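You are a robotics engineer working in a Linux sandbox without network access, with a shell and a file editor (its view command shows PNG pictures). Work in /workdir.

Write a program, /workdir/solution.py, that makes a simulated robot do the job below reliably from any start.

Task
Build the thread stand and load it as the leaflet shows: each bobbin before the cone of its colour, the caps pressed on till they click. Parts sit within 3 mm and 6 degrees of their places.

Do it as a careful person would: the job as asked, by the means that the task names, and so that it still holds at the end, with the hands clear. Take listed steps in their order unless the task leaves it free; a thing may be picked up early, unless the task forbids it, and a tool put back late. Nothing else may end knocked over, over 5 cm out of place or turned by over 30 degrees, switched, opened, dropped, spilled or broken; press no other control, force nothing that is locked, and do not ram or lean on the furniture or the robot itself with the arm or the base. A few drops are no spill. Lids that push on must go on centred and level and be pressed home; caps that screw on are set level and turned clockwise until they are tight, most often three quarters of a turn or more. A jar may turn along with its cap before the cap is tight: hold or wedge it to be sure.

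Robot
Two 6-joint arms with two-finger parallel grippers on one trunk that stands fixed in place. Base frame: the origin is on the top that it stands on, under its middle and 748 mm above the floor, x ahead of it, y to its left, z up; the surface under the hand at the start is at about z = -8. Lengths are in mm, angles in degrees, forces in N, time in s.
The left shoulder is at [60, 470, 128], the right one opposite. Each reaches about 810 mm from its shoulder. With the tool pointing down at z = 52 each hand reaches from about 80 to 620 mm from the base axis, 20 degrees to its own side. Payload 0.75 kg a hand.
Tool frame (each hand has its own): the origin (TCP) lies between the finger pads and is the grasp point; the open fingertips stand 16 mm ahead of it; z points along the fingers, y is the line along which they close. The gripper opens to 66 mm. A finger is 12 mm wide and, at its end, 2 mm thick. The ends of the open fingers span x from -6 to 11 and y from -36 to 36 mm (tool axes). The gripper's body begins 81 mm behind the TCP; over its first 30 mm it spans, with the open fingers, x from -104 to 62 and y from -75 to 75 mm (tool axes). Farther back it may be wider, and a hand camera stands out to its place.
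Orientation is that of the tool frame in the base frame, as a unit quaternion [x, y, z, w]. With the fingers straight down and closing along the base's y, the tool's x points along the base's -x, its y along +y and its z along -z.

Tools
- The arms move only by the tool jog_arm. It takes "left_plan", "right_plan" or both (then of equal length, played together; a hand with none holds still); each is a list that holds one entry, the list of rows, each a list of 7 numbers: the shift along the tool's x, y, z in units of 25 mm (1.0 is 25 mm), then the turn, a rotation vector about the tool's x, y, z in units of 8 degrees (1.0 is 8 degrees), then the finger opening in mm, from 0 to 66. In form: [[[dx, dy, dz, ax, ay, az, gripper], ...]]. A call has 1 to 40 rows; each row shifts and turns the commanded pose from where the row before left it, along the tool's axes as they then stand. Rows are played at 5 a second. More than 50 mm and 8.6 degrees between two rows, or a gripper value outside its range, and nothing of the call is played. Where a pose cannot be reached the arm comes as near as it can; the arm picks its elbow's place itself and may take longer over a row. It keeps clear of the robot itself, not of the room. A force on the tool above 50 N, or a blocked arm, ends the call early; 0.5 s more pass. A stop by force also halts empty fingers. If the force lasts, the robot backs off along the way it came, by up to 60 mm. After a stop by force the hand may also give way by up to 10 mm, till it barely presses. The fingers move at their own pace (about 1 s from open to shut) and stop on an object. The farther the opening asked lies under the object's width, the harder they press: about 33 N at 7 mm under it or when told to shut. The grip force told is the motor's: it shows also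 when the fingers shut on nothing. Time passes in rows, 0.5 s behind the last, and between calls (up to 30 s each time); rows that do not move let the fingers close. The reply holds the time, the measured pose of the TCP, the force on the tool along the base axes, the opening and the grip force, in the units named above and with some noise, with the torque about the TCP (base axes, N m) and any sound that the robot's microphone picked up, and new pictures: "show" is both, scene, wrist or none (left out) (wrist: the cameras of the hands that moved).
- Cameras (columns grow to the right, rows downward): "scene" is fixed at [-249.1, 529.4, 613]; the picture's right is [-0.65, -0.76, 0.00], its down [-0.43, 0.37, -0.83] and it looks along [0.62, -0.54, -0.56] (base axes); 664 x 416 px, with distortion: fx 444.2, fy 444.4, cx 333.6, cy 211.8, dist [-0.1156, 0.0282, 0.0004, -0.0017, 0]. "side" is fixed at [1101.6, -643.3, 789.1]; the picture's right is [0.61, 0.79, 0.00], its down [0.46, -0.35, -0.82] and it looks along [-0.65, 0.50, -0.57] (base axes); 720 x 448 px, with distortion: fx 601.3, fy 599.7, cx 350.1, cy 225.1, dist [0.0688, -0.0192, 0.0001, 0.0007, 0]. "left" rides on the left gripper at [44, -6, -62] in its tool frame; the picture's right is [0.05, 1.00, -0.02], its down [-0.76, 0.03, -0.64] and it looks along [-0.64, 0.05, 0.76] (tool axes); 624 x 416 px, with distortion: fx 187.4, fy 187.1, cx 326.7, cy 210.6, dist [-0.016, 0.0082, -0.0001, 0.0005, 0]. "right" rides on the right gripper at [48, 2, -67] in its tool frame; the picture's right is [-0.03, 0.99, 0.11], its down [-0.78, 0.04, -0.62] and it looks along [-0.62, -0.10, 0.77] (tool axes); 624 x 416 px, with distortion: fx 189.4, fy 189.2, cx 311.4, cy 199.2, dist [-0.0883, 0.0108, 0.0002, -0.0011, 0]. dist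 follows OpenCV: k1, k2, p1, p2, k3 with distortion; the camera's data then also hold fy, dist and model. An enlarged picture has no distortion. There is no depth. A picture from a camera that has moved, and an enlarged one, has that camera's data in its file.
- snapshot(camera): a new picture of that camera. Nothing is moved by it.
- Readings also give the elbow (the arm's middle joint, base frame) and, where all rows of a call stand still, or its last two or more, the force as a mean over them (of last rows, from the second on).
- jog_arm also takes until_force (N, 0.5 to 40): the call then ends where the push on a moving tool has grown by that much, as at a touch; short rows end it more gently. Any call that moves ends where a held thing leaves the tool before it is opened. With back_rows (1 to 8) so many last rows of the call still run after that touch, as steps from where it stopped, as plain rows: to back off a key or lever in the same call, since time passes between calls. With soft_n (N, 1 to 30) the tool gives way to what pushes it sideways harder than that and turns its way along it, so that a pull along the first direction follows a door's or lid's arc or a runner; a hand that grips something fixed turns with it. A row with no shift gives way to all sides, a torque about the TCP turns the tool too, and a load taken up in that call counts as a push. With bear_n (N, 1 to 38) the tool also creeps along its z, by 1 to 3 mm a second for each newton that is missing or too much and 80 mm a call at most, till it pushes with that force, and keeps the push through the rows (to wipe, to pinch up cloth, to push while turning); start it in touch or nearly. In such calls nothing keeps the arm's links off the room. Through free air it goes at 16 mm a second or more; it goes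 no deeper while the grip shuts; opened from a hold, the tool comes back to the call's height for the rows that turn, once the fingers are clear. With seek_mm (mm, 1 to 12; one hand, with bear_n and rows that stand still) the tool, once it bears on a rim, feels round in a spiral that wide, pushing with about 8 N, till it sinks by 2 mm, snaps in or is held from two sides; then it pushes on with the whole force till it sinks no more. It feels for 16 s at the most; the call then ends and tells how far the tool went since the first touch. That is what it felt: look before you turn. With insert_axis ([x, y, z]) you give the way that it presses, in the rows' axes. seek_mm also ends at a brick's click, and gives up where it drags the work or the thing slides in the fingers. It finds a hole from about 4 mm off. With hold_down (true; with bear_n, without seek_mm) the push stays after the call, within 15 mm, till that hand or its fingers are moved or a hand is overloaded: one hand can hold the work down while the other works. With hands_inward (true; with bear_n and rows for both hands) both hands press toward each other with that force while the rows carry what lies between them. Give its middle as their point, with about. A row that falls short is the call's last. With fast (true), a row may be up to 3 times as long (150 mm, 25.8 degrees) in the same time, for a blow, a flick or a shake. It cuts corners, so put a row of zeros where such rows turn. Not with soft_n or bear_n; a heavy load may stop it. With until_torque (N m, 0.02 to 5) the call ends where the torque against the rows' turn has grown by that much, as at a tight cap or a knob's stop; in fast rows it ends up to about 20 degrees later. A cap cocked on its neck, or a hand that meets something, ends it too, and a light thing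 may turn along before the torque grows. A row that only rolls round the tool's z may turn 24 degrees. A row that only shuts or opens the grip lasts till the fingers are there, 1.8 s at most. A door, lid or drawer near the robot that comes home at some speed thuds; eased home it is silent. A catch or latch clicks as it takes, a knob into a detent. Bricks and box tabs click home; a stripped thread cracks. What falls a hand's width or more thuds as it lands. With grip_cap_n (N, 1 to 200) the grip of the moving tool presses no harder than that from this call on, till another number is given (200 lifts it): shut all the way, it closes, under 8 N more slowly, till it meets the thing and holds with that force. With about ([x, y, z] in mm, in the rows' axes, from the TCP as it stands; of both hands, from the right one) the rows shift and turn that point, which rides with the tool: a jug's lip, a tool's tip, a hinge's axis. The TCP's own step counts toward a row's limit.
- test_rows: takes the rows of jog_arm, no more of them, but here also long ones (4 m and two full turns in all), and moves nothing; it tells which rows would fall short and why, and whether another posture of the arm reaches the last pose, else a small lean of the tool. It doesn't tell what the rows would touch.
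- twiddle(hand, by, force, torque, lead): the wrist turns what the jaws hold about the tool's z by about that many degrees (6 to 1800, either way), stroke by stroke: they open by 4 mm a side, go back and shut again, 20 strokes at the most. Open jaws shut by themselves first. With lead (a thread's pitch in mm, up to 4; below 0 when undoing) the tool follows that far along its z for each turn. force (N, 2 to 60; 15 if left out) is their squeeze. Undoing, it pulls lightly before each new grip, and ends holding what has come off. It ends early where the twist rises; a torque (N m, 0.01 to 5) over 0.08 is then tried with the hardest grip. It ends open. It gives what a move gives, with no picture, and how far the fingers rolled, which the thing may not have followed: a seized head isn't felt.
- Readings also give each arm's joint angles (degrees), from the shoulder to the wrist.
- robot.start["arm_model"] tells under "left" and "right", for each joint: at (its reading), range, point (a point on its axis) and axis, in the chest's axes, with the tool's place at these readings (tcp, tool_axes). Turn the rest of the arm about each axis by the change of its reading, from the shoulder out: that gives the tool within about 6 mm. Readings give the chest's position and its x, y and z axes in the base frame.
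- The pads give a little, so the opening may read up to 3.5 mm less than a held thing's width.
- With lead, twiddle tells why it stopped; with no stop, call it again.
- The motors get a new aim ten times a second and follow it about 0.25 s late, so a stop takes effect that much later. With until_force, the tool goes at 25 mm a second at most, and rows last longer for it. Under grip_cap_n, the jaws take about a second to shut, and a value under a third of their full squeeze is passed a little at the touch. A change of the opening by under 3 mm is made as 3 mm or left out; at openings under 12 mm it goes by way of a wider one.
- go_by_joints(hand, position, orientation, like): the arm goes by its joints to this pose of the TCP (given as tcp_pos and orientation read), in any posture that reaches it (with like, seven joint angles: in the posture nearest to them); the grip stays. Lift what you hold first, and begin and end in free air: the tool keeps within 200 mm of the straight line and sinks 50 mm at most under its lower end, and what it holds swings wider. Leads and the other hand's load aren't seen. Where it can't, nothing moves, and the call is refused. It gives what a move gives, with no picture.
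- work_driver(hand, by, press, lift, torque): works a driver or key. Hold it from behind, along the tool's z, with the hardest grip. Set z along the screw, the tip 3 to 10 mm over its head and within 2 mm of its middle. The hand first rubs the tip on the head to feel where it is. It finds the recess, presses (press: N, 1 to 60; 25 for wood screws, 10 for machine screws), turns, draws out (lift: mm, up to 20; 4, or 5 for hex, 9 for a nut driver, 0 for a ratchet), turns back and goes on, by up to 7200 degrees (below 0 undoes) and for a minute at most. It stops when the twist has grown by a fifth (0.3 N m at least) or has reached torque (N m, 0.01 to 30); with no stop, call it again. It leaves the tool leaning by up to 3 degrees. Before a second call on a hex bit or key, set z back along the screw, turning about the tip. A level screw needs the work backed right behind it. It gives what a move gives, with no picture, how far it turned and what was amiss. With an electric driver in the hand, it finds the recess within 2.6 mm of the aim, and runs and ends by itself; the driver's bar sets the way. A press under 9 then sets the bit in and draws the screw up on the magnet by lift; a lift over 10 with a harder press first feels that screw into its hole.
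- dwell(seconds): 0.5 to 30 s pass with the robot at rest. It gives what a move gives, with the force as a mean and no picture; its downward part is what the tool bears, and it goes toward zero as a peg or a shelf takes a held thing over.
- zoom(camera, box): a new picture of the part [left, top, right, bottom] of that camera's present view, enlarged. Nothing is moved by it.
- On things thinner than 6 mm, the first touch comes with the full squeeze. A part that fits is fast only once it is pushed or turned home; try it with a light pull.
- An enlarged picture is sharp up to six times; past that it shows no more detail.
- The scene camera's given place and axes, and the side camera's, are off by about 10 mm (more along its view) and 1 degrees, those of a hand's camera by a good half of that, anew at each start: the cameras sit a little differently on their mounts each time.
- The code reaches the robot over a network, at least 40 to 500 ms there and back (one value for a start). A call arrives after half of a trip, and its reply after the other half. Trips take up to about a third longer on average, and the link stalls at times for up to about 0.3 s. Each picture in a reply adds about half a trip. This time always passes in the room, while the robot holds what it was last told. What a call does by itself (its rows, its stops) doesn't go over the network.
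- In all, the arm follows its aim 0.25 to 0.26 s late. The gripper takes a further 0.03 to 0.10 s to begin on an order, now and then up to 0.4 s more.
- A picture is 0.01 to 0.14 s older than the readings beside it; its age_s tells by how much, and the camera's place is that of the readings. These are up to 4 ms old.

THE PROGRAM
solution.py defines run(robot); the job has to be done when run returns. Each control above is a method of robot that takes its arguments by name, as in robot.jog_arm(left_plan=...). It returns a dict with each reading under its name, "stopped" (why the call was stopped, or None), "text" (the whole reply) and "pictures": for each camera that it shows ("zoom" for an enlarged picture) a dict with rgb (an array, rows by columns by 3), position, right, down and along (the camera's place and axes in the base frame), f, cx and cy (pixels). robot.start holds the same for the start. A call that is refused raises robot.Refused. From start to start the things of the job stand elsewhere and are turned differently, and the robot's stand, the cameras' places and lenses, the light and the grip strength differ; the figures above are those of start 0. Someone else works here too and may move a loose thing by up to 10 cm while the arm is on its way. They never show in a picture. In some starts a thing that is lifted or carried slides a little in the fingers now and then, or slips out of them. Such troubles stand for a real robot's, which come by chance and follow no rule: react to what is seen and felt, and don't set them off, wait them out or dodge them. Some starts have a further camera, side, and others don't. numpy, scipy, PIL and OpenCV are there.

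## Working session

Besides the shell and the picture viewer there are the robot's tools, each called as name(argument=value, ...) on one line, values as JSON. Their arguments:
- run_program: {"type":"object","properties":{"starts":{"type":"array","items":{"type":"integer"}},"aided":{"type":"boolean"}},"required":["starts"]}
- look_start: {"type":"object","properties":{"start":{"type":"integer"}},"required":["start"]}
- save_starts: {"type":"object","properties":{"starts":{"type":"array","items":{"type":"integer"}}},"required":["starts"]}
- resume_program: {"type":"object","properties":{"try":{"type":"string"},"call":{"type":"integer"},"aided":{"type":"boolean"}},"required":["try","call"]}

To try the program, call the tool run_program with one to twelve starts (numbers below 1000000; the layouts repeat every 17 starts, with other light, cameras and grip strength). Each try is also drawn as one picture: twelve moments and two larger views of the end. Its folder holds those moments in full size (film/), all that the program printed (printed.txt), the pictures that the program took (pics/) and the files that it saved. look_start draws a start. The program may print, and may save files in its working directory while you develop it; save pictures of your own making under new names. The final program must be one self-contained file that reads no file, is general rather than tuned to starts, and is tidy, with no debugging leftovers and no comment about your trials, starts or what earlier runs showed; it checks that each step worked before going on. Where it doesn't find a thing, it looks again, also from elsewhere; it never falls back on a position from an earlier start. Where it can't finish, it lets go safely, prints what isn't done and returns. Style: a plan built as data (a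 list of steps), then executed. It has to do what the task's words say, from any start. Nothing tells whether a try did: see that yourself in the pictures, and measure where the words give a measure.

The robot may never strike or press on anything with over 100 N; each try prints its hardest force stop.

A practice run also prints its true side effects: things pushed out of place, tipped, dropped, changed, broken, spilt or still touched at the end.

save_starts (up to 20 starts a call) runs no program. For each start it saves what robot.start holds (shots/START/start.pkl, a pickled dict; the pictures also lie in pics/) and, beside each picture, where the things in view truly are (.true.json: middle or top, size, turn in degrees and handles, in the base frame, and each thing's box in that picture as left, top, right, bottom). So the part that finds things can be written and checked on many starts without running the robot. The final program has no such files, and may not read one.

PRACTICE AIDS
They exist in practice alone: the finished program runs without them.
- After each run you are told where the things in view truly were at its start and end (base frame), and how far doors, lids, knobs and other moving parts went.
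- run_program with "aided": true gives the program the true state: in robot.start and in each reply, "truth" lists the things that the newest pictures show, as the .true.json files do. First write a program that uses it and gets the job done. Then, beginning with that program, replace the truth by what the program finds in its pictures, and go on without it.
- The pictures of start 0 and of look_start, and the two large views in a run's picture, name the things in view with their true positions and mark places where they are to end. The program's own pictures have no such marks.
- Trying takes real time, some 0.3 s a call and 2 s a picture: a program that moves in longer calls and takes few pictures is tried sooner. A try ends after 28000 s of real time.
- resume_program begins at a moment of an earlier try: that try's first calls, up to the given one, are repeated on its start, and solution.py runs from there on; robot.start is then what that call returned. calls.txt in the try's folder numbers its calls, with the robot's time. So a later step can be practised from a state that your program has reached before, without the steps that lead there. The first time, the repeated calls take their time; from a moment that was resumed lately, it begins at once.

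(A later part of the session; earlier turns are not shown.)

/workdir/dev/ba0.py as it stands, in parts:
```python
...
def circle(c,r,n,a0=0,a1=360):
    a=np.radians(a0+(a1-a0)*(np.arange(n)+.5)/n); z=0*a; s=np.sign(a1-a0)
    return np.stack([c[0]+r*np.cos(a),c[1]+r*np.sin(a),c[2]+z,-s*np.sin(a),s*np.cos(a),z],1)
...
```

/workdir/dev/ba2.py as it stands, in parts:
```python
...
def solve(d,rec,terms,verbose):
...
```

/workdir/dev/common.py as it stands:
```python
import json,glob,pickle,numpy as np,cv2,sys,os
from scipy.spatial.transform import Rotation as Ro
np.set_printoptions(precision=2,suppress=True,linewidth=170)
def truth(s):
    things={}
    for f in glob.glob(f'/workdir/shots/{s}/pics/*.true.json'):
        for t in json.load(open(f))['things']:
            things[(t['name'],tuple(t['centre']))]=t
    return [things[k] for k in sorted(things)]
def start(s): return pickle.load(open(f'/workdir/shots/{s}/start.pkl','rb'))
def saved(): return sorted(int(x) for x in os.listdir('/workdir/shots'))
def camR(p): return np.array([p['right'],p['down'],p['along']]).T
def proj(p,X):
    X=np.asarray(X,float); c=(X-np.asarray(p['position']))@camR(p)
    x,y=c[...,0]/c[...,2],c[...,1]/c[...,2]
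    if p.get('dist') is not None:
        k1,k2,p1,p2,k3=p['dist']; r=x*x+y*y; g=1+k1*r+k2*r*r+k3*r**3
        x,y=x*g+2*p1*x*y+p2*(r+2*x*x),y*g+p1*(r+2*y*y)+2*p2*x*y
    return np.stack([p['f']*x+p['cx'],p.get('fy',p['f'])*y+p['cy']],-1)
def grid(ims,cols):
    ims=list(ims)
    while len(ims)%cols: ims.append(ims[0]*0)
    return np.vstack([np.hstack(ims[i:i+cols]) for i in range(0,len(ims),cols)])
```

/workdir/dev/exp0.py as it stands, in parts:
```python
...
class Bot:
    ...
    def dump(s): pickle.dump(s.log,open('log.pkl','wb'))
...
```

```bash
cd /workdir
mkdir -p src && cat > src/00_head.py <<'EOF'
"""Builds the thread stand and loads it as its leaflet shows.

The hand cameras are first calibrated on the stand and on the fingers. Each part is then found,
gripped, measured in the fingers, lined up with its seat by sight, seated and checked.
Lengths are in mm and angles in degrees; poses are 4 x 4 matrices.
"""
import itertools
from collections import namedtuple
from functools import cached_property

import cv2
import numpy as np
from numpy.linalg import inv, norm
from scipy.ndimage import gaussian_filter1d, maximum_filter
from scipy.spatial import ConvexHull
from scipy.spatial.transform import Rotation
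EOF
cat > src/10_geometry.py <<'EOF'
# ------------------------------------------------------------------------------------- poses

UP = np.array([0.0, 0.0, 1.0])


def frame(rotation, position):
    pose = np.eye(4)
    pose[:3, :3] = rotation
    pose[:3, 3] = position
    return pose


def shift(x=0.0, y=0.0, z=0.0):
    return frame(np.eye(3), (x, y, z))


def turn(axis, degrees):
    i, j = {"x": (1, 2), "y": (2, 0), "z": (0, 1)}[axis]
    pose = np.eye(4)
    pose[i, i] = pose[j, j] = np.cos(np.radians(degrees))
    pose[j, i] = np.sin(np.radians(degrees))
    pose[i, j] = -pose[j, i]
    return pose


def nudge(step):
    """The pose for six numbers: a shift and a rotation vector."""
    return frame(cv2.Rodrigues(np.radians(step[3:6]))[0], step[:3])


def offset(pose):
    """The six numbers for a pose; the inverse of nudge."""
    return np.r_[pose[:3, 3], Rotation.from_matrix(pose[:3, :3]).as_rotvec(degrees=True)]


def carry(pose, points):
    return np.asarray(points) @ pose[:3, :3].T + pose[:3, 3]


def unit(vectors):
    return vectors / (norm(vectors, axis=-1, keepdims=True) + 1e-9)


def angle(a, b):
    return np.degrees(np.arccos(np.clip(unit(a) @ unit(b), -1, 1)))


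def bearing(vector):
    return np.degrees(np.arctan2(vector[1], vector[0]))


def lattice(xs, ys, zs):
    return np.stack(np.meshgrid(xs, ys, zs, indexing="ij"), -1).reshape(-1, 3).astype(float)


def spread(half, step):
    count = int(half / step + 1e-6)
    return step * np.arange(-count, count + 1)


# ------------------------------------------------------------------------------------ shapes

def line(start, end, count):
    """Samples of a straight edge, each a point and its tangent."""
    start, along = np.array(start, float), np.subtract(end, start)
    points = start + (np.arange(count)[:, None] + 0.5) / count * along
    return np.hstack([points, np.tile(unit(along), (count, 1))])


def ring(radius, z, count, x=0.0, y=0.0):
    """Samples of a level circle."""
    a = 2 * np.pi * (np.arange(count) + 0.5) / count
    cos, sin, zero = np.cos(a), np.sin(a), np.zeros(count)
    return np.stack([x + radius * cos, y + radius * sin, z + zero, -sin, cos, zero], 1)


def rectangle(half_x, half_y, z, step, x=0.0):
    corners = [(x + i * half_x, j * half_y, z) for i, j in ((1, -1), (1, 1), (-1, 1), (-1, -1))]
    return np.vstack([line(a, b, max(5, int(norm(np.subtract(a, b)) / step)))
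                      for a, b in zip(corners, corners[1:] + corners[:1])])


class Shape:
    """A body of convex pieces, with the edges by which it is known in a picture."""

    def __init__(self, pieces, edges=(), scale=1.0):
        self.corners = scale * np.vstack(pieces)
        self.middle = (self.corners.min(0) + self.corners.max(0)) / 2
        self.radius = norm(self.corners - self.middle, axis=1).max()
        self.height = self.corners[:, 2].max()
        self.hulls = [np.unique(ConvexHull(scale * np.array(piece)).equations.round(5), axis=0)
                      for piece in pieces]
        self.edges = np.vstack([np.zeros((0, 6)), *edges]) * ([scale] * 3 + [1] * 3)

    def clearance(self, points):
        """About how far each point is outside the body."""
        return np.min([(points @ hull[:, :3].T + hull[:, 3]).max(1) for hull in self.hulls], 0)

    def hides(self, points, eye, margin):
        """Which points the body, grown by margin, hides from the eye."""
        hidden = np.zeros(len(points), bool)
        for hull in self.hulls:
            near = points @ hull[:, :3].T + hull[:, 3] - margin
            slope = (eye - points) @ hull[:, :3].T + 1e-9
            crossing = -near / slope
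            enters = np.where(slope < 0, crossing, 0).max(1)
            leaves = np.where(slope > 0, crossing, 1).min(1)
            hidden |= enters < leaves
        return hidden

    def outline(self, eye):
        """The edge samples that show from the eye."""
        return self.edges[~self.hides(self.edges[:, :3], eye, -0.1)]


class Lathe(Shape):
    """A turned body: convex sections, each a list of (radius, z), and circles marked on it."""

    def __init__(self, sections, marks=(), scale=1.0):
        pieces = [np.vstack([ring(r, z, 16)[:, :3] for r, z in section]) for section in sections]
        super().__init__(pieces, [ring(r, z, int(10 + 1.5 * r)) for r, z in marks], scale)
        self.sections = [scale * np.array(section, float) for section in sections]
        self.rims = np.vstack([ring(r, z, int(14 + 2 * r)) for r, z in np.vstack(self.sections)])

    def outline(self, eye):
        samples = [self.rims]
        reach, facing = np.hypot(eye[0], eye[1]) + 1e-6, np.arctan2(eye[1], eye[0])
        for section in self.sections:
            for (r0, z0), (r1, z1) in zip(section, section[1:]):
                cosine = (r0 + (r1 - r0) * (eye[2] - z0) / (z1 - z0)) / reach
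                if z1 - z0 < 2 or abs(cosine) >= 1:
                    continue
                count = 1 + int(0.45 * (z1 - z0) * reach / norm(eye - z0 * UP))
                for a in (facing - np.arccos(cosine), facing + np.arccos(cosine)):
                    out = np.array([np.cos(a), np.sin(a), 0])
                    samples.append(line(r0 * out + z0 * UP, r1 * out + z1 * UP, count))
        samples = np.vstack(samples)
        points, sight = samples[:, :3], unit(samples[:, :3] - eye)
        grazing = ~self.hides(points + 5 * sight, eye, -0.05)
        return np.vstack([samples[grazing], super().outline(eye)])


class Body(namedtuple("Body", "shape pose")):
    """A shape at a pose."""

    @property
    def middle(self):
        return carry(self.pose, self.shape.middle)

    @property
    def corners(self):
        return carry(self.pose, self.shape.corners)


PITCH = np.array([105.0, 35.0, -35.0, -105.0])      # the stand's four stations, left to right
HOLE_X, PEG_X, SOCKET_X = 6.0, -44.0, 52.0
PLATE, SOCKET = 22.0, 66.0


def kit(scale):
    """The kit's shapes. The stand's origin is the middle of its top, a part's that of its foot."""
    stand_pieces = [lattice((-66, 66), (-145, 145), (-PLATE, 0)),
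                    lattice((SOCKET_X - 9, SOCKET_X + 9), (-9, 9), (0, SOCKET))]
    stand_edges = [rectangle(66, 145, 0, 6), ring(7.2, SOCKET, 16, SOCKET_X),
                   *(ring(5.4, 0, 14, HOLE_X, y) for y in PITCH)]
    bar_edges = [rectangle(9, 120, 14, 8), ring(4.4, 14, 20),
                 *(ring(2.5, 14, 8, 0, y) for y in PITCH)]
    return {
        "stand": Shape(stand_pieces, stand_edges, scale),
        "bar": Shape([lattice((-9, 9), (-120, 120), (0, 14))], bar_edges, scale),
        "peg": Lathe([[(2.6, 0), (2.6, 13), (1.4, 14)]], [], scale),
        "bobbin": Lathe([[(10.25, 0), (10.25, 0.8)], [(9.5, 0.8), (9.5, 10.9)],
                         [(10.25, 10.9), (10.25, 11.7)]], [(3.1, 0), (3.1, 11.7)], scale),
        "pin": Lathe([[(3.8, 0), (5, 1.2), (5, 16)], [(16, 16), (16, 19)],
                      [(5.5, 19), (5.5, 96.7), (4.2, 98)]], [], scale),
        "cone": Lathe([[(21, 0), (21, 3)], [(19.5, 3), (16, 60)], [(11, 60), (11, 66)]],
                      [(7, 0), (7, 66)], scale),
        "cap": Lathe([[(13, 0), (13, 18), (12, 19)]], [(6.4, 0)], scale),
        "mast": Lathe([[(5, 0), (6.2, 1.2), (6.2, 18)], [(9, 18), (9, 21)], [(7, 21), (7, 85)],
                       [(9, 85), (9, 88)], [(4, 88), (4, 101), (3, 102)]], [], scale),
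    }


# A finger's corners in the tool's frame; y counts outward from half the opening.
FINGER = {
    "tip_near": (8.44, 0.18, 15.84), "tip_far": (-1.44, 0.13, 16.16), "tip_out": (8.65, 1.37, 15.87),
    "knee_in": (18.0, 6.5, -36.7), "knee_out": (19.25, 23.04, -36.36),
    "root_far": (-26.4, 7.54, -50.78), "root_out": (-26.4, 26.0, -55.0),
    "window_tip": (2.39, 1.64, -2.34), "window_far": (-17.5, 7.35, -55.39),
    "window_near": (10.0, 6.37, -43.18),
}
FINGER_EDGES = [("tip_near", "tip_far", 10), ("tip_out", "knee_out", 14),
                ("tip_far", "root_far", 14), ("window_tip", "window_far", 10),
                ("window_tip", "window_near", 10)]


def fingers(opening):
    pieces, edges = [], []
    for side in (-1, 1):
        at = {name: (x, side * (y + opening / 2), z) for name, (x, y, z) in FINGER.items()}
        pieces.append(list(at.values()))
        pieces.append(lattice((-27, 25), side * (opening / 2 + np.array([7, 27])), (-64, -40)))
        edges += [line(at[a], at[b], count) for a, b, count in FINGER_EDGES]
    return Shape(pieces, edges)
EOF
cat > src/20_vision.py <<'EOF'
# ------------------------------------------------------------------------------------ vision

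class Picture:
    """A camera's picture with its lens and the pose from which it is believed to be taken."""

    def __init__(self, data):
        self.rgb = np.asarray(data["rgb"], np.float32)
        self.size = np.array(self.rgb.shape[1::-1])
        self.focal = np.array([data["f"], data.get("fy", data["f"])], float)
        self.centre = np.array([data["cx"], data["cy"]], float)
        self.distortion = [float(k) for k in data.get("dist", ())]
        self.pose = frame(np.transpose([data["right"], data["down"], data["along"]]),
                          data["position"])
        self.joints = None
        self.opening = None

    @property
    def eye(self):
        return self.pose[:3, 3]

    def lens(self, x, y, z):
        """Column and row for coordinates in the camera's frame; far outside if not in view."""
        z = np.maximum(z, 1e-3)
        x, y = x / z, y / z
        square = x * x + y * y
        if self.distortion:
            k1, k2, p1, p2, k3 = self.distortion
            r = np.minimum(square, 4.5)
            gain = 1 + r * (k1 + r * (k2 + r * k3)) + 2 * (p1 * y + p2 * x)
            x, y = x * gain + p2 * r, y * gain + p1 * r
        (fx, fy), (cx, cy) = self.focal.tolist(), self.centre.tolist()
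        return np.where(square < 4.5, fx * x + cx, -1e4), np.clip(fy * y + cy, -1e4, 1e4)

    def project(self, points):
        local = (np.asarray(points) - self.eye) @ self.pose[:3, :3]
        return np.stack(self.lens(*np.moveaxis(local, -1, 0)), -1)

    def shows(self, points, blockers=(), margin=1.0):
        """Which points lie in the picture with none of the blockers in front of them."""
        pixels = self.project(points)
        shown = ((pixels > 3) & (pixels < self.size - 4)).all(-1)
        for shape, pose in blockers:
            back = inv(pose)
            shown &= ~shape.hides(carry(back, points), carry(back, self.eye), margin)
        return shown

    def colours(self, pixels):
        flat = np.float32(pixels).reshape(-1, pixels.shape[-2], 2)
        found = cv2.remap(self.rgb, flat, None, cv2.INTER_LINEAR, borderMode=cv2.BORDER_REPLICATE)
        return found.reshape(*pixels.shape[:-1], 3)

    def outline(self, body, blockers=()):
        """The points of a body's outline that show, their pixels and the normals there."""
        samples = body.shape.outline(carry(inv(body.pose), self.eye))
        samples = samples[self.shows(carry(body.pose, samples[:, :3]), blockers)]
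        points = carry(body.pose, samples[:, :3])
        pixels = self.project(points)
        along = unit(self.project(carry(body.pose, samples[:, :3] + 0.1 * samples[:, 3:])) - pixels)
        return points, pixels, along[:, ::-1] * [1, -1]

    def edges_across(self, pixels, normals, reach):
        """The offsets and strengths (0 to 1) of the edges met along each normal."""
        steps = spread(reach + 2, 0.5)
        rays = pixels[:, None] + steps[:, None] * normals[:, None]
        aside = 1.5 * (normals[:, ::-1] * [1, -1])[:, None]
        left, middle, right = (self.colours(rays + k * aside) for k in (-1, 0, 1))
        across = norm(gaussian_filter1d(left + middle + right, 1.8, axis=1, order=1), axis=2) / 2.6
        lengthwise = norm(gaussian_filter1d(right - left, 1.8, axis=1), axis=2)[:, 1:-1] / 5.2
        before, here, after = across[:, :-2], across[:, 1:-1], across[:, 2:]
        peak = (here > before) & (here >= after) & (here > self.grain) & (here > 1.5 * lengthwise)
        fine = 0.25 * (before - after) / np.minimum(before - 2 * here + after, -1e-6)
        return steps[1:-1] + peak * fine, peak * here / (here + 3 * self.grain)

    @cached_property
    def gradients(self):
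        smooth = cv2.GaussianBlur(self.rgb, (0, 0), 0.7)
        return [cv2.Sobel(smooth, -1, dx, 1 - dx, scale=1 / 8) for dx in (1, 0)]

    @cached_property
    def grain(self):
        """The slope of brightness that noise alone reaches."""
        across, down = self.gradients
        return 0.4 + 1.5 * np.sqrt(np.percentile((across ** 2 + down ** 2).mean(2)[::3, ::3], 30))


Match = namedtuple("Match", "pose step covariance support count")


def fit(picture, body, pivot, covariance, reach, blockers=(), start=None):
    """Moves a body till its outline lies on the picture's edges.

    The body shifts and turns in the pivot's frame, as far as the covariance lets it. Edges are
    first sought within reach (mm). The match's support is the share of the outline that found one.
    """
    prior, relative = inv(covariance), inv(pivot) @ body.pose
    step = np.zeros(6) if start is None else offset(inv(pivot) @ start @ inv(relative))
    information, support = prior, np.zeros(1)
    for width in np.geomspace(reach, 0.5, 4):
        at = pivot @ nudge(step)
        points, pixels, normals = picture.outline(Body(body.shape, at @ relative), blockers)
        if len(points) < 8:
            return Match(body.pose, np.zeros(6), covariance, 0.0, 0)
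        per_mm = picture.focal[0] / ((points - picture.eye) @ picture.pose[:3, 2])
        window = np.hypot(width * per_mm, 1.5)
        offsets, strengths = picture.edges_across(pixels, normals, min(1.3 * window.max(), 50))
        local, rows = carry(inv(at), points), np.arange(len(points))
        slopes = np.stack([((picture.project(carry(pivot @ nudge(step + tiny), local)) - pixels)
                            * normals).sum(1) * 100 for tiny in 0.01 * np.eye(6)], 1)
        slopes[np.abs(slopes).max(1) > 1e3] = 0
        change = np.zeros(6)
        for narrowing in (0.7, 0.6, 0.5, 0.4):
            sigma = narrowing * window
            misses = offsets - (slopes @ change)[:, None]
            votes = strengths * np.exp(-0.5 * (misses / sigma[:, None]) ** 2)
            best = votes.argmax(1)
            support = votes[rows, best]
            weighted = slopes.T * support / sigma ** 2
            information = weighted @ slopes + prior
            change = np.linalg.solve(information, weighted @ offsets[rows, best] - prior @ step)
        step = step + change
    return Match(pivot @ nudge(step) @ relative, step, inv(information),
                 np.minimum(support / 0.35, 1).mean(), len(support))


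def leeway(*sigmas):
    """The covariance for how far each of a pose's six numbers may be off."""
    return np.diag(np.square(sigmas, dtype=float))


def plate_guesses(picture, guess):
    """Poses at which a pale plate with a row of four holes shows near the guess, best first."""
    stand = kit(1.0)["stand"]
    xs, ys = spread(230, 2.5), spread(330, 2.5)
    ground = lattice(xs, ys, [0])
    places = carry(guess, ground)
    pale = picture.colours(picture.project(places).reshape(len(xs), len(ys), 2)).min(2)
    shown = picture.shows(places).reshape(pale.shape)
    level = np.percentile(pale[shown], [35, 95]).mean()
    pale = np.float32(np.tanh((pale - level) / 25) * shown)
    us, vs = spread(100, 2.5), spread(175, 2.5)
    found = []
    for size, yaw in itertools.product(np.arange(0.82, 1.15, 0.03), spread(24, 2)):
        x, y, _ = carry(turn("z", -yaw), lattice(us, vs, [0]) / size).T
        outside = np.maximum(abs(x) - stand.corners[:, 0].max(), abs(y) - stand.corners[:, 1].max())
        hole = np.hypot(x - HOLE_X, np.abs(y[:, None] - PITCH).min(1))
        pattern = np.select([hole < 6, hole < 10, abs(outside) < 10], [-5, 3, -np.sign(outside)])
        scores = cv2.matchTemplate(pale, np.float32(pattern).reshape(len(us), -1), cv2.TM_CCORR)
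        i, j = np.unravel_index(scores.argmax(), scores.shape)
        pose = guess @ shift(xs[i] - us[0], ys[j] - vs[0]) @ turn("z", yaw)
        pose[:3, 3] = picture.eye + (pose[:3, 3] - picture.eye) / size
        found.append((scores[i, j] / size, pose))
    return [pose for _, pose in sorted(found, key=lambda entry: -entry[0])[:6]]
EOF
cat > dev/build.sh <<'EOF'
#!/bin/bash
# build.sh [dev files...] -> solution.py ; always also dev/sol.py (library only)
cd /workdir
python3 - "$@" <<'PY'
import glob,sys
t='\n\n\n'.join(open(f).read().strip('\n') for f in sorted(glob.glob('src/*.py')))+'\n'
open('dev/sol.py','w').write(t)
if sys.argv[1:]!=['lib']: open('solution.py','w').write(t+''.join('\n\n'+open('dev/'+f).read() for f in sys.argv[1:]))
PY
EOF
chmod +x dev/build.sh; dev/build.sh lib; cat > dev/fing1.py <<'EOF'
from common import *
import sol; from sol import *
from scipy.optimize import least_squares
def draw(im,p,body,blockers=(),col=(255,0,255),k=1):
    for u in p.outline(body,blockers)[1]: cv2.circle(im,tuple(np.round(((u+.5)*k-.5)*16).astype(int)),14,col,-1,cv2.LINE_AA,4)
recs=[]
for s in saved():
    st=start(s)
    for h in('left','right'):
        p=Picture(st['pictures'][h]); tool=frame(np.array(st['chest axes']).T@np.array(st['arm_model'][h]['tool_axes']).T,st[h+'_tcp_pos']); p.pose=inv(tool)@p.pose
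        piv=shift(*p.eye); b=Body(fingers(66),np.eye(4))
        m=max((fit(p,b,piv,leeway(5,5,5,.7,.7,.7),5,start=shift(*d)) for d in [(0,0,0),(4,0,-6),(-4,0,6),(0,5,0),(0,-5,0),(5,0,4),(-5,0,-4)]),key=lambda m:m.support)
        recs.append((p,m,piv))
X=np.array([m.step for p,m,_ in recs]); S=np.array([m.support for p,m,_ in recs]); print(np.sort(S).round(2)); ok=S>.7
print(X[ok].mean(0),X[ok].std(0),np.sqrt(np.diag(recs[0][1].covariance)))
print('cam frame',np.array([m.step[:3]@p.pose[:3,:3] for p,m,_ in recs])[ok].std(0)); print(X[0],X[1],X[10],X[11])
EOF
cd dev; time python3 fing1.py
```

```text
[0.34 0.5  0.51 0.53 0.54 0.54 0.55 0.58 0.6  0.61 0.62 0.62 0.65 0.85 0.89 0.89 0.9  0.91 0.91 0.91 0.91 0.91 0.91 0.92 0.92 0.92 0.92 0.93 0.93 0.93 0.93 0.93 0.94
 0.94 0.94 0.94 0.94 0.94 0.95 0.95 0.95 0.95 0.95 0.95 0.95 0.96 0.96 0.96 0.96 0.96 0.96 0.96 0.96 0.96 0.96 0.96 0.96 0.96 0.96 0.97 0.97 0.97 0.97 0.97 0.97 0.97
 0.97 0.97 0.97 0.98 0.98 0.99 0.99 0.99]
[-0.68 -0.33  1.5   0.03 -0.04  0.1 ] [4.22 3.4  5.42 0.38 0.29 0.32] [0.12 0.28 0.19 0.13 0.15 0.13]
cam frame [3.4  3.45 5.96]
[ 1.63 -1.62  0.29  0.66  0.1  -0.05] [ 1.73  2.74 -0.43 -0.04 -0.62  0.02] [ 5.47  4.41  1.88 -0.43 -0.34  0.43] [-5.38 -2.84  9.28 -0.35 -0.18 -0.05]
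real	0m5.840s
user	0m5.120s
sys	0m0.758s
```

```bash
cd /workdir && python3 - <<'EOF'
import re
s=open('src/20_vision.py').read()
a=s.index('    def __init__(self, data):'); b=s.index('    def shows(')
s=s[:a]+'''    def __init__(self, data):
        self.lens = np.array([[data["f"], 0, data["cx"]],
                              [0, data.get("fy", data["f"]), data["cy"]], [0, 0, 1.0]])
        self.rgb = np.array(data["rgb"], np.float32)
        if data.get("dist") is not None:
            self.rgb = cv2.undistort(self.rgb, self.lens, np.array(data["dist"], float))
        self.size = np.array(self.rgb.shape[1::-1])
        self.pose = frame(np.transpose([data["right"], data["down"], data["along"]]),
                          data["position"])
        self.joints = None
        self.fingers = None     # as a body in the camera's frame

    @property
    def eye(self):
        return self.pose[:3, 3]

    def project(self, points):
        local = (np.asarray(points) - self.eye) @ (self.pose[:3, :3] @ self.lens.T)
        depth = local[..., 2:]
        return np.where(depth > 5, local[..., :2] / np.maximum(depth, 5), -1e4)

    def per_mm(self, points):
        """Pixels to the millimetre at these points."""
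        return self.lens[0, 0] / np.maximum((points - self.eye) @ self.pose[:3, 2], 5)

    def rays(self, pixels):
        return np.c_[pixels, np.ones(len(pixels))] @ (self.pose[:3, :3] @ inv(self.lens)).T

'''+s[b:]
s=s.replace('''    def shows(self, points, blockers=(), margin=1.0):
        """Which points lie in the picture with none of the blockers in front of them."""
        pixels = self.project(points)
        shown = ((pixels > 3) & (pixels < self.size - 4)).all(-1)
        for shape, pose in blockers:
            back = inv(pose)
            shown &= ~shape.hides(carry(back, points), carry(back, self.eye), margin)
''','''    def shows(self, points, blockers=()):
        """Which points lie in the picture with no finger or other blocker in front of them."""
        pixels = self.project(points)
        shown = ((pixels > 3) & (pixels < self.size - 4)).all(-1)
        if self.fingers:
            blockers = [*blockers, (self.fingers.shape, self.pose @ self.fingers.pose)]
        for shape, pose in blockers:
            back = inv(pose)
            shown &= ~shape.hides(carry(back, points), carry(back, self.eye), 0.5)
''')
s=s.replace('''        per_mm = picture.focal[0] / ((points - picture.eye) @ picture.pose[:3, 2])
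        window = np.hypot(width * per_mm, 1.5)
''','''        window = np.hypot(width * picture.per_mm(points), 1.5)
''')
s=s.replace('''

Match = namedtuple''','''
    @cached_property
    def strokes(self):
        """Eight maps of the thinned edges' strength, one for each direction of the normal."""
        across, down = self.gradients
        double = ((across + 1j * down) ** 2).mean(2)
        slope, normal = np.sqrt(abs(double)), np.angle(double) / 2
        rows, columns = np.indices(slope.shape, np.float32)
        for sign in (-1, 1):
            beside = cv2.remap(np.sqrt(abs(double)), columns + sign * np.cos(normal),
                               rows + sign * np.sin(normal), cv2.INTER_LINEAR)
            slope = slope * (slope >= beside)
        strength = slope ** 2 / (slope ** 2 + (1.6 * self.grain) ** 2)
        return [np.float32(strength * np.clip(2.6 * np.cos(2 * normal - k * np.pi / 4) - 1.4, 0, 1))
                for k in range(8)]

    def edge_maps(self, slack):
        """The strokes, widened by slack (pixels); not a number where nothing can be seen."""
        radius = max(1, int(round(slack)))
        if radius not in self.widened:
            disc = cv2.getStructuringElement(cv2.MORPH_ELLIPSE, (2 * radius + 1,) * 2)
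            maps = np.array([cv2.GaussianBlur(cv2.dilate(stroke, disc), (0, 0), 0.5 * radius)
                             for stroke in self.strokes])
            maps[:, ~self.unhidden] = np.nan
            self.widened[radius] = np.float16(maps)
        return self.widened[radius]

    @cached_property
    def unhidden(self):
        width, height = self.size
        rows, columns = np.linspace(0, height - 1, 70), np.linspace(0, width - 1, 104)
        shown = self.shows(self.eye + 300 * self.rays(lattice(rows, columns, [0])[:, 1::-1]))
        return cv2.resize(np.float32(shown).reshape(70, 104), (width, height)) > 0.9


def scan(picture, body, moves, slack, blockers=()):
    """How much of a body's outline lies within slack (mm) of edges, for each of many shifts."""
    samples = body.shape.outline(carry(inv(body.pose), picture.eye))
    for shape, pose in blockers:
        samples = samples[~shape.hides(carry(inv(pose) @ body.pose, samples[:, :3]),
                                       carry(inv(pose), picture.eye), 0.5)]
    samples = samples[::1 + len(samples) // 75]
    if len(samples) < 8:
        return np.zeros(len(moves))
    points = carry(body.pose, samples[:, :3])
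    along = picture.project(points + 0.1 * samples[:, 3:] @ body.pose[:3, :3].T) \\
        - picture.project(points)
    direction = np.round(np.arctan2(along[:, 1], along[:, 0]) * 8 / np.pi + 4).astype(int) % 8
    maps = picture.edge_maps(slack * picture.per_mm(points).min())
    to_picture = picture.pose[:3, :3] @ picture.lens.T
    u, v, depth = (np.float32((points - picture.eye) @ axis) + np.float32(moves @ axis)[:, None]
                   for axis in to_picture.T)
    column, row = (np.clip(w / np.maximum(depth, 1) + 0.5, 0, size - 1).astype(np.int32)
                   for w, size in zip((u, v), picture.size))
    found = np.float32(maps[direction, row, column])
    return np.nansum(found, 1) / (0.6 * np.isfinite(found).sum(1) + 0.4 * len(points))


Match = namedtuple''')
s=s.replace('''        self.fingers = None     # as a body in the camera's frame
''','''        self.fingers = None     # as a body in the camera's frame
        self.widened = {}
''')
open('src/20_vision.py','w').write(s)
EOF
cat > src/30_arm.py <<'EOF'
# ------------------------------------------------------------------------------- calibration

class Trouble(Exception):
    """A step did not work out; the job may try it again."""


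class Calibration:
    """A Kalman filter over the stand's place and size and over both arms' errors."""

    STAND = [60, 80, 15, 10, 0.05]                  # x, y, z, yaw, size
    ARM = [1.2, 1.2, 1.2, 3, 2, 3,                  # joint offsets
           3, 3, 3, 0.5, 0.5, 0.01,                 # the arm's foot
           3.5, 3.5, 6, 0.4, 0.4, 0.4,              # the camera's mount
           0.5, 0.3]                                # sag of shoulder and wrist

    def __init__(self):
        self.state = np.r_[330, 0, 20, 0, 1, np.zeros(2 * len(self.ARM))]
        self.scale = 1.0        # that of the shapes in use
        self.forget()

    def forget(self):
        self.covariance = leeway(*self.STAND, *self.ARM, *self.ARM)

    def errors(self, index, state=None):
        return (self.state if state is None else state)[len(self.STAND):].reshape(2, -1)[index]

    def stand(self, state=None):
        x, y, z, yaw = (self.state if state is None else state)[:4]
        return shift(x, y, z) @ turn("z", yaw)

    def fix_scale(self):
        column = self.covariance[:, 4]
        self.covariance = self.covariance - np.outer(column, column) / column[4]
        self.scale = self.state[4]

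    def loosen_stand(self, distance):
        """Allows for the stand having been pushed by about this much."""
        self.covariance[[0, 1, 3], [0, 1, 3]] += np.square([distance, distance, 0.4 * distance])

    def observe(self, picture, shape, seen_at, noise, reach, need, blockers=(), start=None):
        """Fits a shape that seen_at(state) places in the camera's frame, and learns from it.

        Gives its pose in the camera's frame, or None if less than need of its outline is found.
        """
        expected = seen_at(self.state)
        slopes = np.transpose([offset(seen_at(self.state + tiny) @ inv(expected)) * 1e3
                               for tiny in 1e-3 * np.eye(len(self.state))])
        doubt = slopes @ self.covariance @ slopes.T + noise
        match = fit(picture, Body(shape, picture.pose @ expected), picture.pose, doubt, reach,
                    blockers, None if start is None else picture.pose @ start)
        if match.support < need or match.count < 20:
            return None
        gain = self.covariance @ slopes.T @ inv(doubt)
        self.state = self.state + gain @ match.step
        self.covariance = self.covariance - gain @ (doubt - match.covariance) @ gain.T
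        self.covariance = (self.covariance + self.covariance.T) / 2
        return inv(picture.pose) @ match.pose


# -------------------------------------------------------------------------------------- arms

class Arm:
    """One arm: its kinematics, its motion and its hand camera.

    Joint angles here are waist, shoulder, elbow, forearm roll, wrist pitch and wrist roll, zero
    with the arm straight up, as the motors read them. Tool poses are the calibrated, true ones.
    """

    def __init__(self, robot, name, calibration):
        self.robot, self.name, self.calibration = robot, name, calibration
        self.index, self.side = (0, 1) if name == "left" else (1, -1)
        start = robot.start
        model = start["arm_model"][name]
        chest = frame(np.transpose(start["chest axes"]), start["chest position"])
        self.shoulder, elbow, wrist = carry(chest, np.array(model["point"])[[1, 3, 5]])
        tool = frame(chest[:3, :3] @ np.transpose(model["tool_axes"]), start[name + "_tcp_pos"])
        tool = nudge(offset(tool))
        self.links = norm(np.diff([self.shoulder, elbow, wrist, tool[:3, 3]], axis=0), axis=1)
        self.joints = self.inverse(tool)
        self.limits = np.delete(model["range"], 2, 0) + [6.0, -6.0]
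        self.limits[1:3] += (self.joints[1:3] - np.take(model["at"], [1, 3]))[:, None]
        self.limits[2, 0], self.limits[4, 0] = 12, 8      # clear of a straight elbow and wrist
        self.full_view = Picture(start["pictures"][name])
        self.mount = nudge(offset(inv(tool) @ self.full_view.pose))
        self.aim = tool
        self.order = self.opening = start[name + "_width"]
        self.force = np.zeros(3)
        self.report = ""
        # Friction makes each joint trail: its aim leads by an amount learnt for either direction.
        self.rising = np.ones(6, int)
        self.lead = np.array([[-0.15, -0.9, -0.3, -0.5, -0.4, -0.4], [0.15, 0.3, 0.3, 0.2, 0.2, 0.4]])

    # Kinematics as read.

    def chain(self, joints):
        """The poses of elbow, wrist and tool."""
        elbow = shift(*self.shoulder) @ turn("z", joints[0]) @ turn("y", joints[1]) \
            @ shift(z=self.links[0])
        wrist = elbow @ turn("y", joints[2]) @ shift(z=self.links[1]) @ turn("z", joints[3])
        return elbow, wrist, wrist @ turn("y", joints[4]) @ turn("z", joints[5]) @ shift(z=self.links[2])

    def inverse(self, tool):
        upper, fore, hand = self.links
        wrist = tool[:3, 3] - hand * tool[:3, 2] - self.shoulder
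        elbow = np.arccos(np.clip((wrist @ wrist - upper ** 2 - fore ** 2) / (2 * upper * fore), -1, 1))
        shoulder = np.arctan2(np.hypot(*wrist[:2]), wrist[2]) \
            - np.arctan2(fore * np.sin(elbow), upper + fore * np.cos(elbow))
        waist = bearing(wrist)
        rest = (turn("z", waist) @ turn("y", np.degrees(shoulder + elbow))).T @ tool
        return np.r_[waist, np.degrees([shoulder, elbow, np.arctan2(rest[1, 2], rest[0, 2]),
                                        np.arctan2(np.hypot(*rest[:2, 2]), rest[2, 2]),
                                        np.arctan2(rest[2, 1], -rest[2, 0])])]

    # Kinematics as calibrated.

    def foot(self, errors):
        return shift(*self.shoulder) @ nudge(errors[6:12]) @ shift(*-self.shoulder)

    @staticmethod
    def bend(joints, errors):
        upper, fore, hand = np.sin(np.radians(np.cumsum(joints[[1, 2, 4]])))
        return errors[:6] + [0, errors[18] * (upper + fore - 1.5), 0, 0, errors[19] * hand, 0]

    def tool(self, joints=None, state=None):
        joints = self.joints if joints is None else joints
        errors = self.calibration.errors(self.index, state)
        return self.foot(errors) @ self.chain(joints + self.bend(joints, errors))[2]

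    def lens_pose(self, state=None):
        """The camera in the tool's frame."""
        return self.mount @ nudge(self.calibration.errors(self.index, state)[12:18])

    def camera(self, joints=None, state=None):
        return self.tool(joints, state) @ self.lens_pose(state)

    def posture(self, tool):
        """The joint angles that put the tool there, or None if it is out of reach."""
        errors = self.calibration.errors(self.index)
        joints = self.inverse(inv(self.foot(errors)) @ tool)
        joints -= self.bend(joints - errors[:6], errors)
        within = (joints > self.limits[:, 0]) & (joints < self.limits[:, 1])
        return joints if within.all() else None

    # Motion.

    def play(self, aims, **options):
        """Sends the commanded pose through these poses. Gives why it was stopped, or None."""
        for first in range(0, len(aims), 40):
            poses = [self.aim, *aims[first:first + 40]]
            rows = [[*(offset(inv(a) @ b) / [25, 25, 25, 8, 8, 8]).tolist(), float(self.order)]
                    for a, b in zip(poses, poses[1:])]
            reply = self.robot.jog_arm(**{self.name + "_plan": [rows]}, **options)
            read = frame(Rotation.from_quat(reply[self.name + "_orientation"]).as_matrix(),
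                         reply[self.name + "_tcp_pos"])
            self.joints, self.aim = self.inverse(read), poses[-1]
            self.opening = reply[self.name + "_width"]
            self.force = np.array(reply[self.name + "_contact_force"])
            self.report = reply["text"]
            if reply["stopped"]:
                self.aim = read
                return reply["stopped"]
        return None

    def follow(self, postures, free=True, pace=30.0, **options):
        """Moves through the postures, easing in and out; in free air it learns the joints' lead."""
        aims, last = [self.inverse(self.aim)], self.joints
        for joints in postures:
            moving = abs(joints - last) > 0.04
            self.rising = np.where(moving, joints > last, self.rising)
            last = np.where(moving, joints, last)
            aims.append(joints + self.lead[self.rising, range(6)])
        poses = [self.chain(joints)[2] for joints in aims]
        lengths = [max(norm(a[:3, 3] - b[:3, 3]) / pace, np.abs(p - q).sum() / 8, 0.05)
                   for a, b, p, q in zip(poses, poses[1:], aims, aims[1:])]
        marks = np.r_[0, np.cumsum(lengths)]
        count = int(marks[-1] + min(marks[-1], 2) + 2)
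        speeds = np.minimum(np.minimum(np.arange(count) + 0.7, np.arange(count)[::-1] + 0.5), 2.2)
        times = marks[-1] * np.cumsum(speeds) / speeds.sum()
        rows = np.transpose([np.interp(times, marks, column) for column in np.transpose(aims)])
        stopped = self.play([self.chain(joints)[2] for joints in rows] + poses[-1:], **options)
        if free and not stopped:
            self.lead[self.rising, range(6)] += 0.6 * np.clip(postures[-1] - self.joints, -1, 1)
            self.lead = np.sort(np.clip(self.lead, -3, 3), axis=0)
        return stopped

    def glide(self, goal, start=None, **options):
        """Moves the tool along a straight line."""
        start = self.tool() if start is None else start
        step = offset(inv(start) @ goal)
        count = 2 + int(norm(step[:3]) / 5 + norm(step[3:]) / 3)
        postures = [self.posture(start @ nudge(t * step)) for t in np.arange(1, count + 1) / count]
        if postures[-1] is None:
            raise Trouble("the place is out of reach")
        return self.follow([joints for joints in postures if joints is not None], **options)

    def settle(self, goal, point, tolerance, rounds=8):
        """Corrects until a point of the tool is within tolerance of its place, seen from above."""
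        for _ in range(rounds):
            miss = carry(goal, point) - carry(self.tool(), point)
            if norm(miss[:2]) < tolerance and abs(miss[2]) < 1 + tolerance:
                break
            self.glide(goal)

    def grip(self, opening, **options):
        self.order = float(np.clip(opening, 0, 66))
        self.play([self.aim] * 3, **options)

    # Sight.

    def look(self, points=None):
        """Takes a picture, enlarged to what holds the given points."""
        view = self.full_view
        view.pose = self.camera()
        low, high = np.zeros(2), view.size
        if points is not None:
            pixels = np.clip(view.project(points), 0, view.size)
            span = np.clip((np.ptp(pixels, axis=0) / view.size).max(), 0.25, 1) * view.size
            low = np.clip((pixels.min(0) + pixels.max(0) - span) / 2, 0, view.size - span)
            high = low + span
        reply = self.robot.zoom(camera=self.name, box=[int(v) for v in (*low, *high)])
        picture = Picture(reply["pictures"]["zoom"])
        picture.joints = self.inverse(picture.pose @ inv(self.mount))
        picture.fingers = Body(fingers(self.opening), None)
        return self.register(picture)

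    def register(self, picture):
        """Gives one of this hand's pictures its pose by the present calibration."""
        picture.pose = self.camera(picture.joints)
        picture.fingers = Body(picture.fingers.shape, inv(self.lens_pose()))
        return picture

    def observe_fingers(self, picture):
        """Learns the camera's mount from where the fingers show."""
        shape, picture.fingers = picture.fingers.shape, None
        guess = picture.pose @ inv(self.mount)
        moves = lattice(spread(13, 1), spread(13, 1), spread(22, 2))
        scores = scan(picture, Body(shape, guess), moves @ picture.pose[:3, :3].T, 1.5)
        seen = self.calibration.observe(
            picture, shape, lambda state: inv(self.lens_pose(state)),
            leeway(0.2, 0.2, 0.2, 0.15, 0.15, 0.15), 2, 0.75,
            start=shift(*moves[scores.argmax()]) @ inv(self.mount))
        picture.fingers = Body(shape, None)
        picture.widened.clear()
        del picture.unhidden
        self.register(picture)
        return seen is not None

    def observe_stand(self, picture, shape, reach, need, blockers=(), start=None):
        """Learns from where the stand shows. Gives its pose in the camera's frame, or None."""
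        calibration = self.calibration

        def seen_at(state):
            pose = inv(self.camera(picture.joints, state)) @ calibration.stand(state)
            pose[:3, 3] *= calibration.scale / state[4]
            return pose

        seen = calibration.observe(self.register(picture), shape, seen_at,
                                   leeway(0.5, 0.5, 0.5, 0.12, 0.12, 0.12), reach, need, blockers, start)
        self.register(picture)
        return seen
EOF
cat > dev/log.py <<'EOF'
# ---- dev logging
import pickle, time, traceback
np.set_printoptions(precision=2,suppress=True,linewidth=190)
LOG=[]; OUT=open('o.txt','w'); STATE={'calls':0,'t':0}
def say(*a): print('[%d %d p%d]'%(STATE['calls'],STATE['t'],len([e for e in LOG if e['kind']=='pic'])),*a,file=OUT,flush=True)
class Spy:
    def __init__(s,r): s.r=r; s.start=r.start; s.Refused=r.Refused; s.truth=r.start.get('truth')
    def __getattr__(s,n):
        def f(**k):
            z=getattr(s.r,n)(**k); STATE['calls']+=1; STATE['t']=z.get('time',STATE['t']); s.last=z
            if z.get('truth'): s.truth=z['truth']
            if n!='zoom':
                ex=[l for l in z['text'].split('\n') if not l.startswith(('left_','right_','time','chest','stops so far')) and 'joints allow' not in l]
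                if ex: say('   !!',[e[:200] for e in ex])
            return z
        return f
_look=Arm.look
def look(s,*a,**k):
    p=_look(s,*a,**k); d=dict(s.robot.last['pictures']['zoom']); d['rgb']=cv2.imencode('.png',d['rgb'])[1]
    p.no=len([e for e in LOG if e['kind']=='pic'])
    LOG.append(dict(kind='pic',no=p.no,call=STATE['calls'],hand=s.name,data=d,pose=p.pose,joints=p.joints,opening=s.opening,lens_pose=s.lens_pose(),state=s.calibration.state.copy(),scale=s.calibration.scale,truth=s.robot.truth,tag=STATE.get('tag') or traceback.extract_stack()[-2].name,fits=[]))
    p.entry=LOG[-1]
    return p
Arm.look=look
def logged(body):
    def run(robot):
        robot=Spy(robot); LOG.append(dict(kind='start',r=dict(robot.start)))
        try: body(robot)
        finally: say('end cpu %.0f'%time.process_time()); pickle.dump(LOG,open('log.pkl','wb'))
    return run
EOF
cat > dev/e1.py <<'EOF'
def pointing(p,az,tilt): return shift(*p)@turn('z',az)@turn('y',180-tilt)
@logged
def run(robot):
    cal=Calibration(); arms=[Arm(robot,n,cal) for n in('left','right')]; stand=kit(1)['stand']; seen=[]
    for a in arms: a.follow([a.posture(pointing((270,a.side*350,230),-a.side*20,0))])
    for a in arms:
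        s=a.side
        for k,(x,y,z,az,tilt) in enumerate([(0,150,210,75,0),(-130,60,190,20,5),(40,190,130,110,15),(-40,10,110,60,22),(-110,230,130,60,35),(20,120,150,150,-10)]):
            q=a.posture(cal.stand()@pointing((x,s*y,z),-s*az,tilt))
            if q is None: say('unreach',k); continue
            a.order=[66,45,66,30,66,55][k]; a.follow([q]); STATE['tag']='cal'; p=a.look()
            f=a.observe_fingers(p); r=None
            if k>2: r=a.observe_stand(p,stand,8,.75)
            if r is None:
                gs=[inv(p.pose)@g for g in plate_guesses(p,cal.stand())]
                for g in gs:
                    r=a.observe_stand(p,stand,8,.75,start=g)
                    if r is not None: break
            say(a.name,k,f,r is not None,cal.state[:5],cal.errors(a.index)[:6],q-a.joints)
            if r is not None: seen.append((a,p,r))
        a.order=66; a.follow([a.posture(pointing((270,a.side*350,230),-a.side*20,0))])
    cal.forget()
    for a,p,r in seen: a.observe_fingers(a.register(p)); a.observe_stand(p,stand,2,.7,start=r)
    say('sigma',np.sqrt(np.diag(cal.covariance))[:5]*[1,1,1,1,290],'size',cal.state[4]*290,[t for t in robot.truth if 'base' in t['name']])
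    cal.fix_scale(); say(cal.state[:5]); say(cal.errors(0)); say(cal.errors(1))
    for a in arms:
        s=a.side; STATE['tag']='survey'
        for x in (185,280,375,470):
            q=a.posture(pointing((x,cal.state[1]*.7+s*285,215),0,0))
            if q is None: say('unreach',x); continue
            a.follow([q]); a.look()
        STATE['tag']='leaflet'
        q=a.posture(cal.stand()@pointing((-40,s*110,150),-s*15,30))
        if q is not None: a.follow([q]); a.look()
        a.follow([a.posture(pointing((270,a.side*350,230),-a.side*20,0))])
    rng=np.random.default_rng(0); a=arms[0]; pt=np.array([30,0,60.])
    for i in range(3):
        g=pointing((rng.uniform(250,350),rng.uniform(-80,80),150),-60,35)
        a.follow([a.posture(shift(z=30)@g)]); a.glide(g); o=[]
        for k in range(6): o.append((carry(a.tool(),pt)-carry(g,pt)).round(1)); a.glide(g)
        say('settle',*o); o=[]
        for k in range(5): g=shift(z=-2.5)@g; a.glide(g,free=False); o.append((carry(a.tool(),pt)-carry(g,pt)).round(1))
        say('down',*o,a.lead.ravel())
EOF
dev/build.sh log.py e1.py
```

```text
(no output)
```

run_program(starts=[13], aided=true)

```text
start 13: the program ran to its end; ended at 207 s after 89 calls; force stops 0; side effects: none; picture: runs/010_start13/film.png
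truly, at the start (base frame, mm): thread stand base middle [358.0, -33.0, 43.0], turned -94.0 degrees; spool pin middle [476.0, 349.0, 42.0], turned 164.0 degrees; red thread cone middle [415.0, -237.0, 33.0], turned -94.0 degrees; red bobbin middle [257.0, -358.0, 8.0], turned 39.0 degrees; spool pin middle [494.0, 211.0, 52.0], turned 173.0 degrees; yellow thread cone middle [341.0, -232.0, 33.0], turned -94.0 degrees; yellow bobbin middle [277.0, -245.0, 8.0], turned 15.0 degrees; spool pin middle [283.0, 156.0, 13.0], turned -53.0 degrees; green thread cone middle [535.0, -331.0, 27.0], turned 58.0 degrees; green bobbin middle [212.0, -353.0, 8.0], turned 127.0 degrees; spool pin middle [446.0, 161.0, 49.0], turned 87.0 degrees; blue thread cone middle [410.0, -336.0, 33.0], turned 132.0 degrees; blue bobbin middle [361.0, -346.0, 8.0], turned 120.0 degrees; mast rod middle [425.0, 281.0, 50.0], turned -86.0 degrees; thread guide bar middle [241.0, -24.0, 9.0], turned -94.0 degrees; spool cap middle [343.0, 345.0, 5.0], turned -175.0 degrees
truly, at the end (base frame, mm): thread stand base middle [358.0, -33.0, 43.0], turned -94.0 degrees; spool pin middle [476.0, 349.0, 42.0], turned 164.0 degrees; red thread cone middle [415.0, -237.0, 33.0], turned -94.0 degrees; red bobbin middle [257.0, -358.0, 8.0], turned 39.0 degrees; spool pin middle [494.0, 211.0, 52.0], turned 173.0 degrees; yellow thread cone middle [341.0, -232.0, 33.0], turned -94.0 degrees; yellow bobbin middle [277.0, -245.0, 8.0], turned 15.0 degrees; spool pin middle [283.0, 156.0, 13.0], turned -53.0 degrees; green thread cone middle [535.0, -331.0, 27.0], turned 58.0 degrees; green bobbin middle [212.0, -353.0, 8.0], turned 127.0 degrees; spool pin middle [446.0, 161.0, 49.0], turned 87.0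 degrees; blue thread cone middle [410.0, -336.0, 33.0], turned 132.0 degrees; blue bobbin middle [361.0, -346.0, 8.0], turned 120.0 degrees; mast rod middle [425.0, 281.0, 50.0], turned -86.0 degrees; thread guide bar middle [241.0, -24.0, 9.0], turned -94.0 degrees; spool cap middle [343.0, 345.0, 5.0], turned -175.0 degrees
```

```bash
cd /workdir; cat $(ls -d runs/* | tail -1)/o.txt
```

```text
[4 16 p1] left 0 True True [354.65 -42.11  14.74  -6.93   0.98] [ 0.06 -0.46 -0.33  1.11 -0.4  -0.46] [-0.01  0.39 -0.27  0.09  0.02  0.11]
[6 20 p2] left 1 True True [356.82 -35.63  25.79  -6.3    0.91] [-0.2   0.57 -0.36  0.73 -1.43 -1.38] [ 0.15  0.05  0.01 -0.47 -0.12  0.18]
[8 27 p3] left 2 True True [326.51 -45.41  31.03  -8.57   0.92] [-3.74 -0.96  0.38  0.88 -0.5  -2.68] [ 0.29 -0.11  0.1   0.12  0.23  0.09]
[10 33 p4] left 3 True True [330.14 -44.61  30.84  -8.05   0.92] [-3.52 -0.76  0.15  0.95 -0.49 -2.99] [ 0.02 -0.1   0.07 -0.06 -0.57  0.08]
[12 40 p5] left 4 True True [334.03 -47.21  27.21  -7.77   0.93] [-3.26 -0.05 -0.64  0.87 -0.43 -3.03] [ 0.1   0.29 -0.16  0.22  0.2  -0.44]
[14 48 p6] left 5 True True [338.16 -45.29  26.65  -7.26   0.93] [-2.87  0.06 -0.52  0.91 -0.64 -3.1 ] [-0.06  0.17 -0.04 -0.04 -0.    0.42]
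[17 60 p7] right 0 True True [350.09 -39.73  25.89  -6.05   0.93] [ 0.84 -0.55  0.48 -2.54  2.06  1.5 ] [ 0.03  0.    0.1  -0.19 -0.41  0.11]
[19 65 p8] right 1 True True [355.31 -39.18  25.28  -5.45   0.93] [ 0.27  0.04  0.12 -2.96  1.73  0.24] [-0.13  0.11 -0.13  0.74 -0.15 -0.57]
[21 73 p9] right 2 True True [356.35 -39.31  25.64  -5.34   0.93] [ 0.17 -0.22  0.19 -3.06  1.69 -0.03] [-0.06 -0.35  0.02 -0.22 -0.04  0.03]
[23 80 p10] right 3 True True [356.83 -39.01  26.    -5.28   0.93] [ 0.2   0.01 -0.14 -3.12  1.89 -0.06] [ 0.07  0.17 -0.23 -0.04 -0.14  0.13]
[25 85 p11] right 4 True True [357.59 -38.46  25.43  -5.2    0.93] [ 0.2   0.22 -0.47 -3.15  1.99 -0.12] [-0.27  0.38  0.13  0.32  0.09 -0.29]
[27 93 p12] right 5 True True [357.82 -38.35  25.32  -5.18   0.93] [ 0.18  0.21 -0.54 -3.14  2.04 -0.18] [-0.01 -0.07  0.05 -0.15  0.12  0.04]
[28 100 p12] sigma [2.34 2.63 2.46 0.27 0.45] size 270.7466620177654 [{'name': 'thread stand base', 'centre': [358.0, -33.0, 43.0], 'size': [269.0, 123.0, 82.0], 'yaw': -94.0, 'tilt': 0, 'foot_top_z': [2.0, 84.0]}]
[28 100 p12] [358.29 -37.36  23.97  -5.14   0.93]
[28 100 p12] [-0.91  0.3  -0.13  0.96 -1.22 -3.29  1.9  -1.75  0.72  0.12 -0.3  -0.    6.33  2.82 10.93 -0.37  0.17  0.42  0.05 -0.02]
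[28 100 p12] [  0.19   0.27  -0.66  -3.15   2.02  -0.29  -1.97   1.8   -0.88  -0.08   0.01   0.     4.14  -2.82 -16.9   -0.13  -0.16   0.69   0.11   0.1 ]
[58 165 p22] settle [-0.1 -1.9  1.5] [ 0.4 -2.   1.4] [-2.   1.6 -4.1] [ 0.7 -1.4  0.4] [ 0.2 -1.4 -0.8] [-2.1  0.5 -2.8]
[63 171 p22] down [-0.2  1.1 -1. ] [-0.6 -0.  -0.6] [0.8 0.4 1. ] [-1.4 -0.6  0.5] [-0.4 -0.1  1. ] [-0.26 -0.74 -0.53 -0.51 -0.1  -0.25  0.2   0.53  0.1  -0.19  0.26  0.4 ]
[71 182 p22] settle [0.5 0.9 0.9] [ 0.1 -0.1 -1. ] [-0.9  0.5 -1.4] [-0.7  0.2 -0.7] [-0.4 -1.6  0.4] [-0.9 -0.  -0.4]
[76 188 p22] down [ 0.1  0.7 -1. ] [-0.3  1.1  0.3] [0.  0.6 0.8] [-0.2  0.8  1.2] [-0.1  0.8  0.8] [-0.1  -0.89 -0.31 -0.66 -0.14  0.17  0.31  0.4   0.24 -0.41 -0.13  0.56]
[84 201 p22] settle [0.3 0.1 2.6] [ 0.5  1.9 -1.3] [ 0.1  0.1 -0.4] [-0.4 -0.5  1.3] [ 0.4 -0.6 -0.2] [0.  0.6 0.1]
[89 207 p22] down [-0.  -0.3  1.1] [-0.2 -0.6  1. ] [-0.3 -0.7  1.1] [ 0.5 -0.8  1.3] [ 0.2 -0.7  1.5] [-0.15 -0.63 -0.4  -0.28 -0.03 -0.14  0.07  0.63 -0.03 -0.04  0.03  0.25]
[89 207 p22] end cpu 6
```

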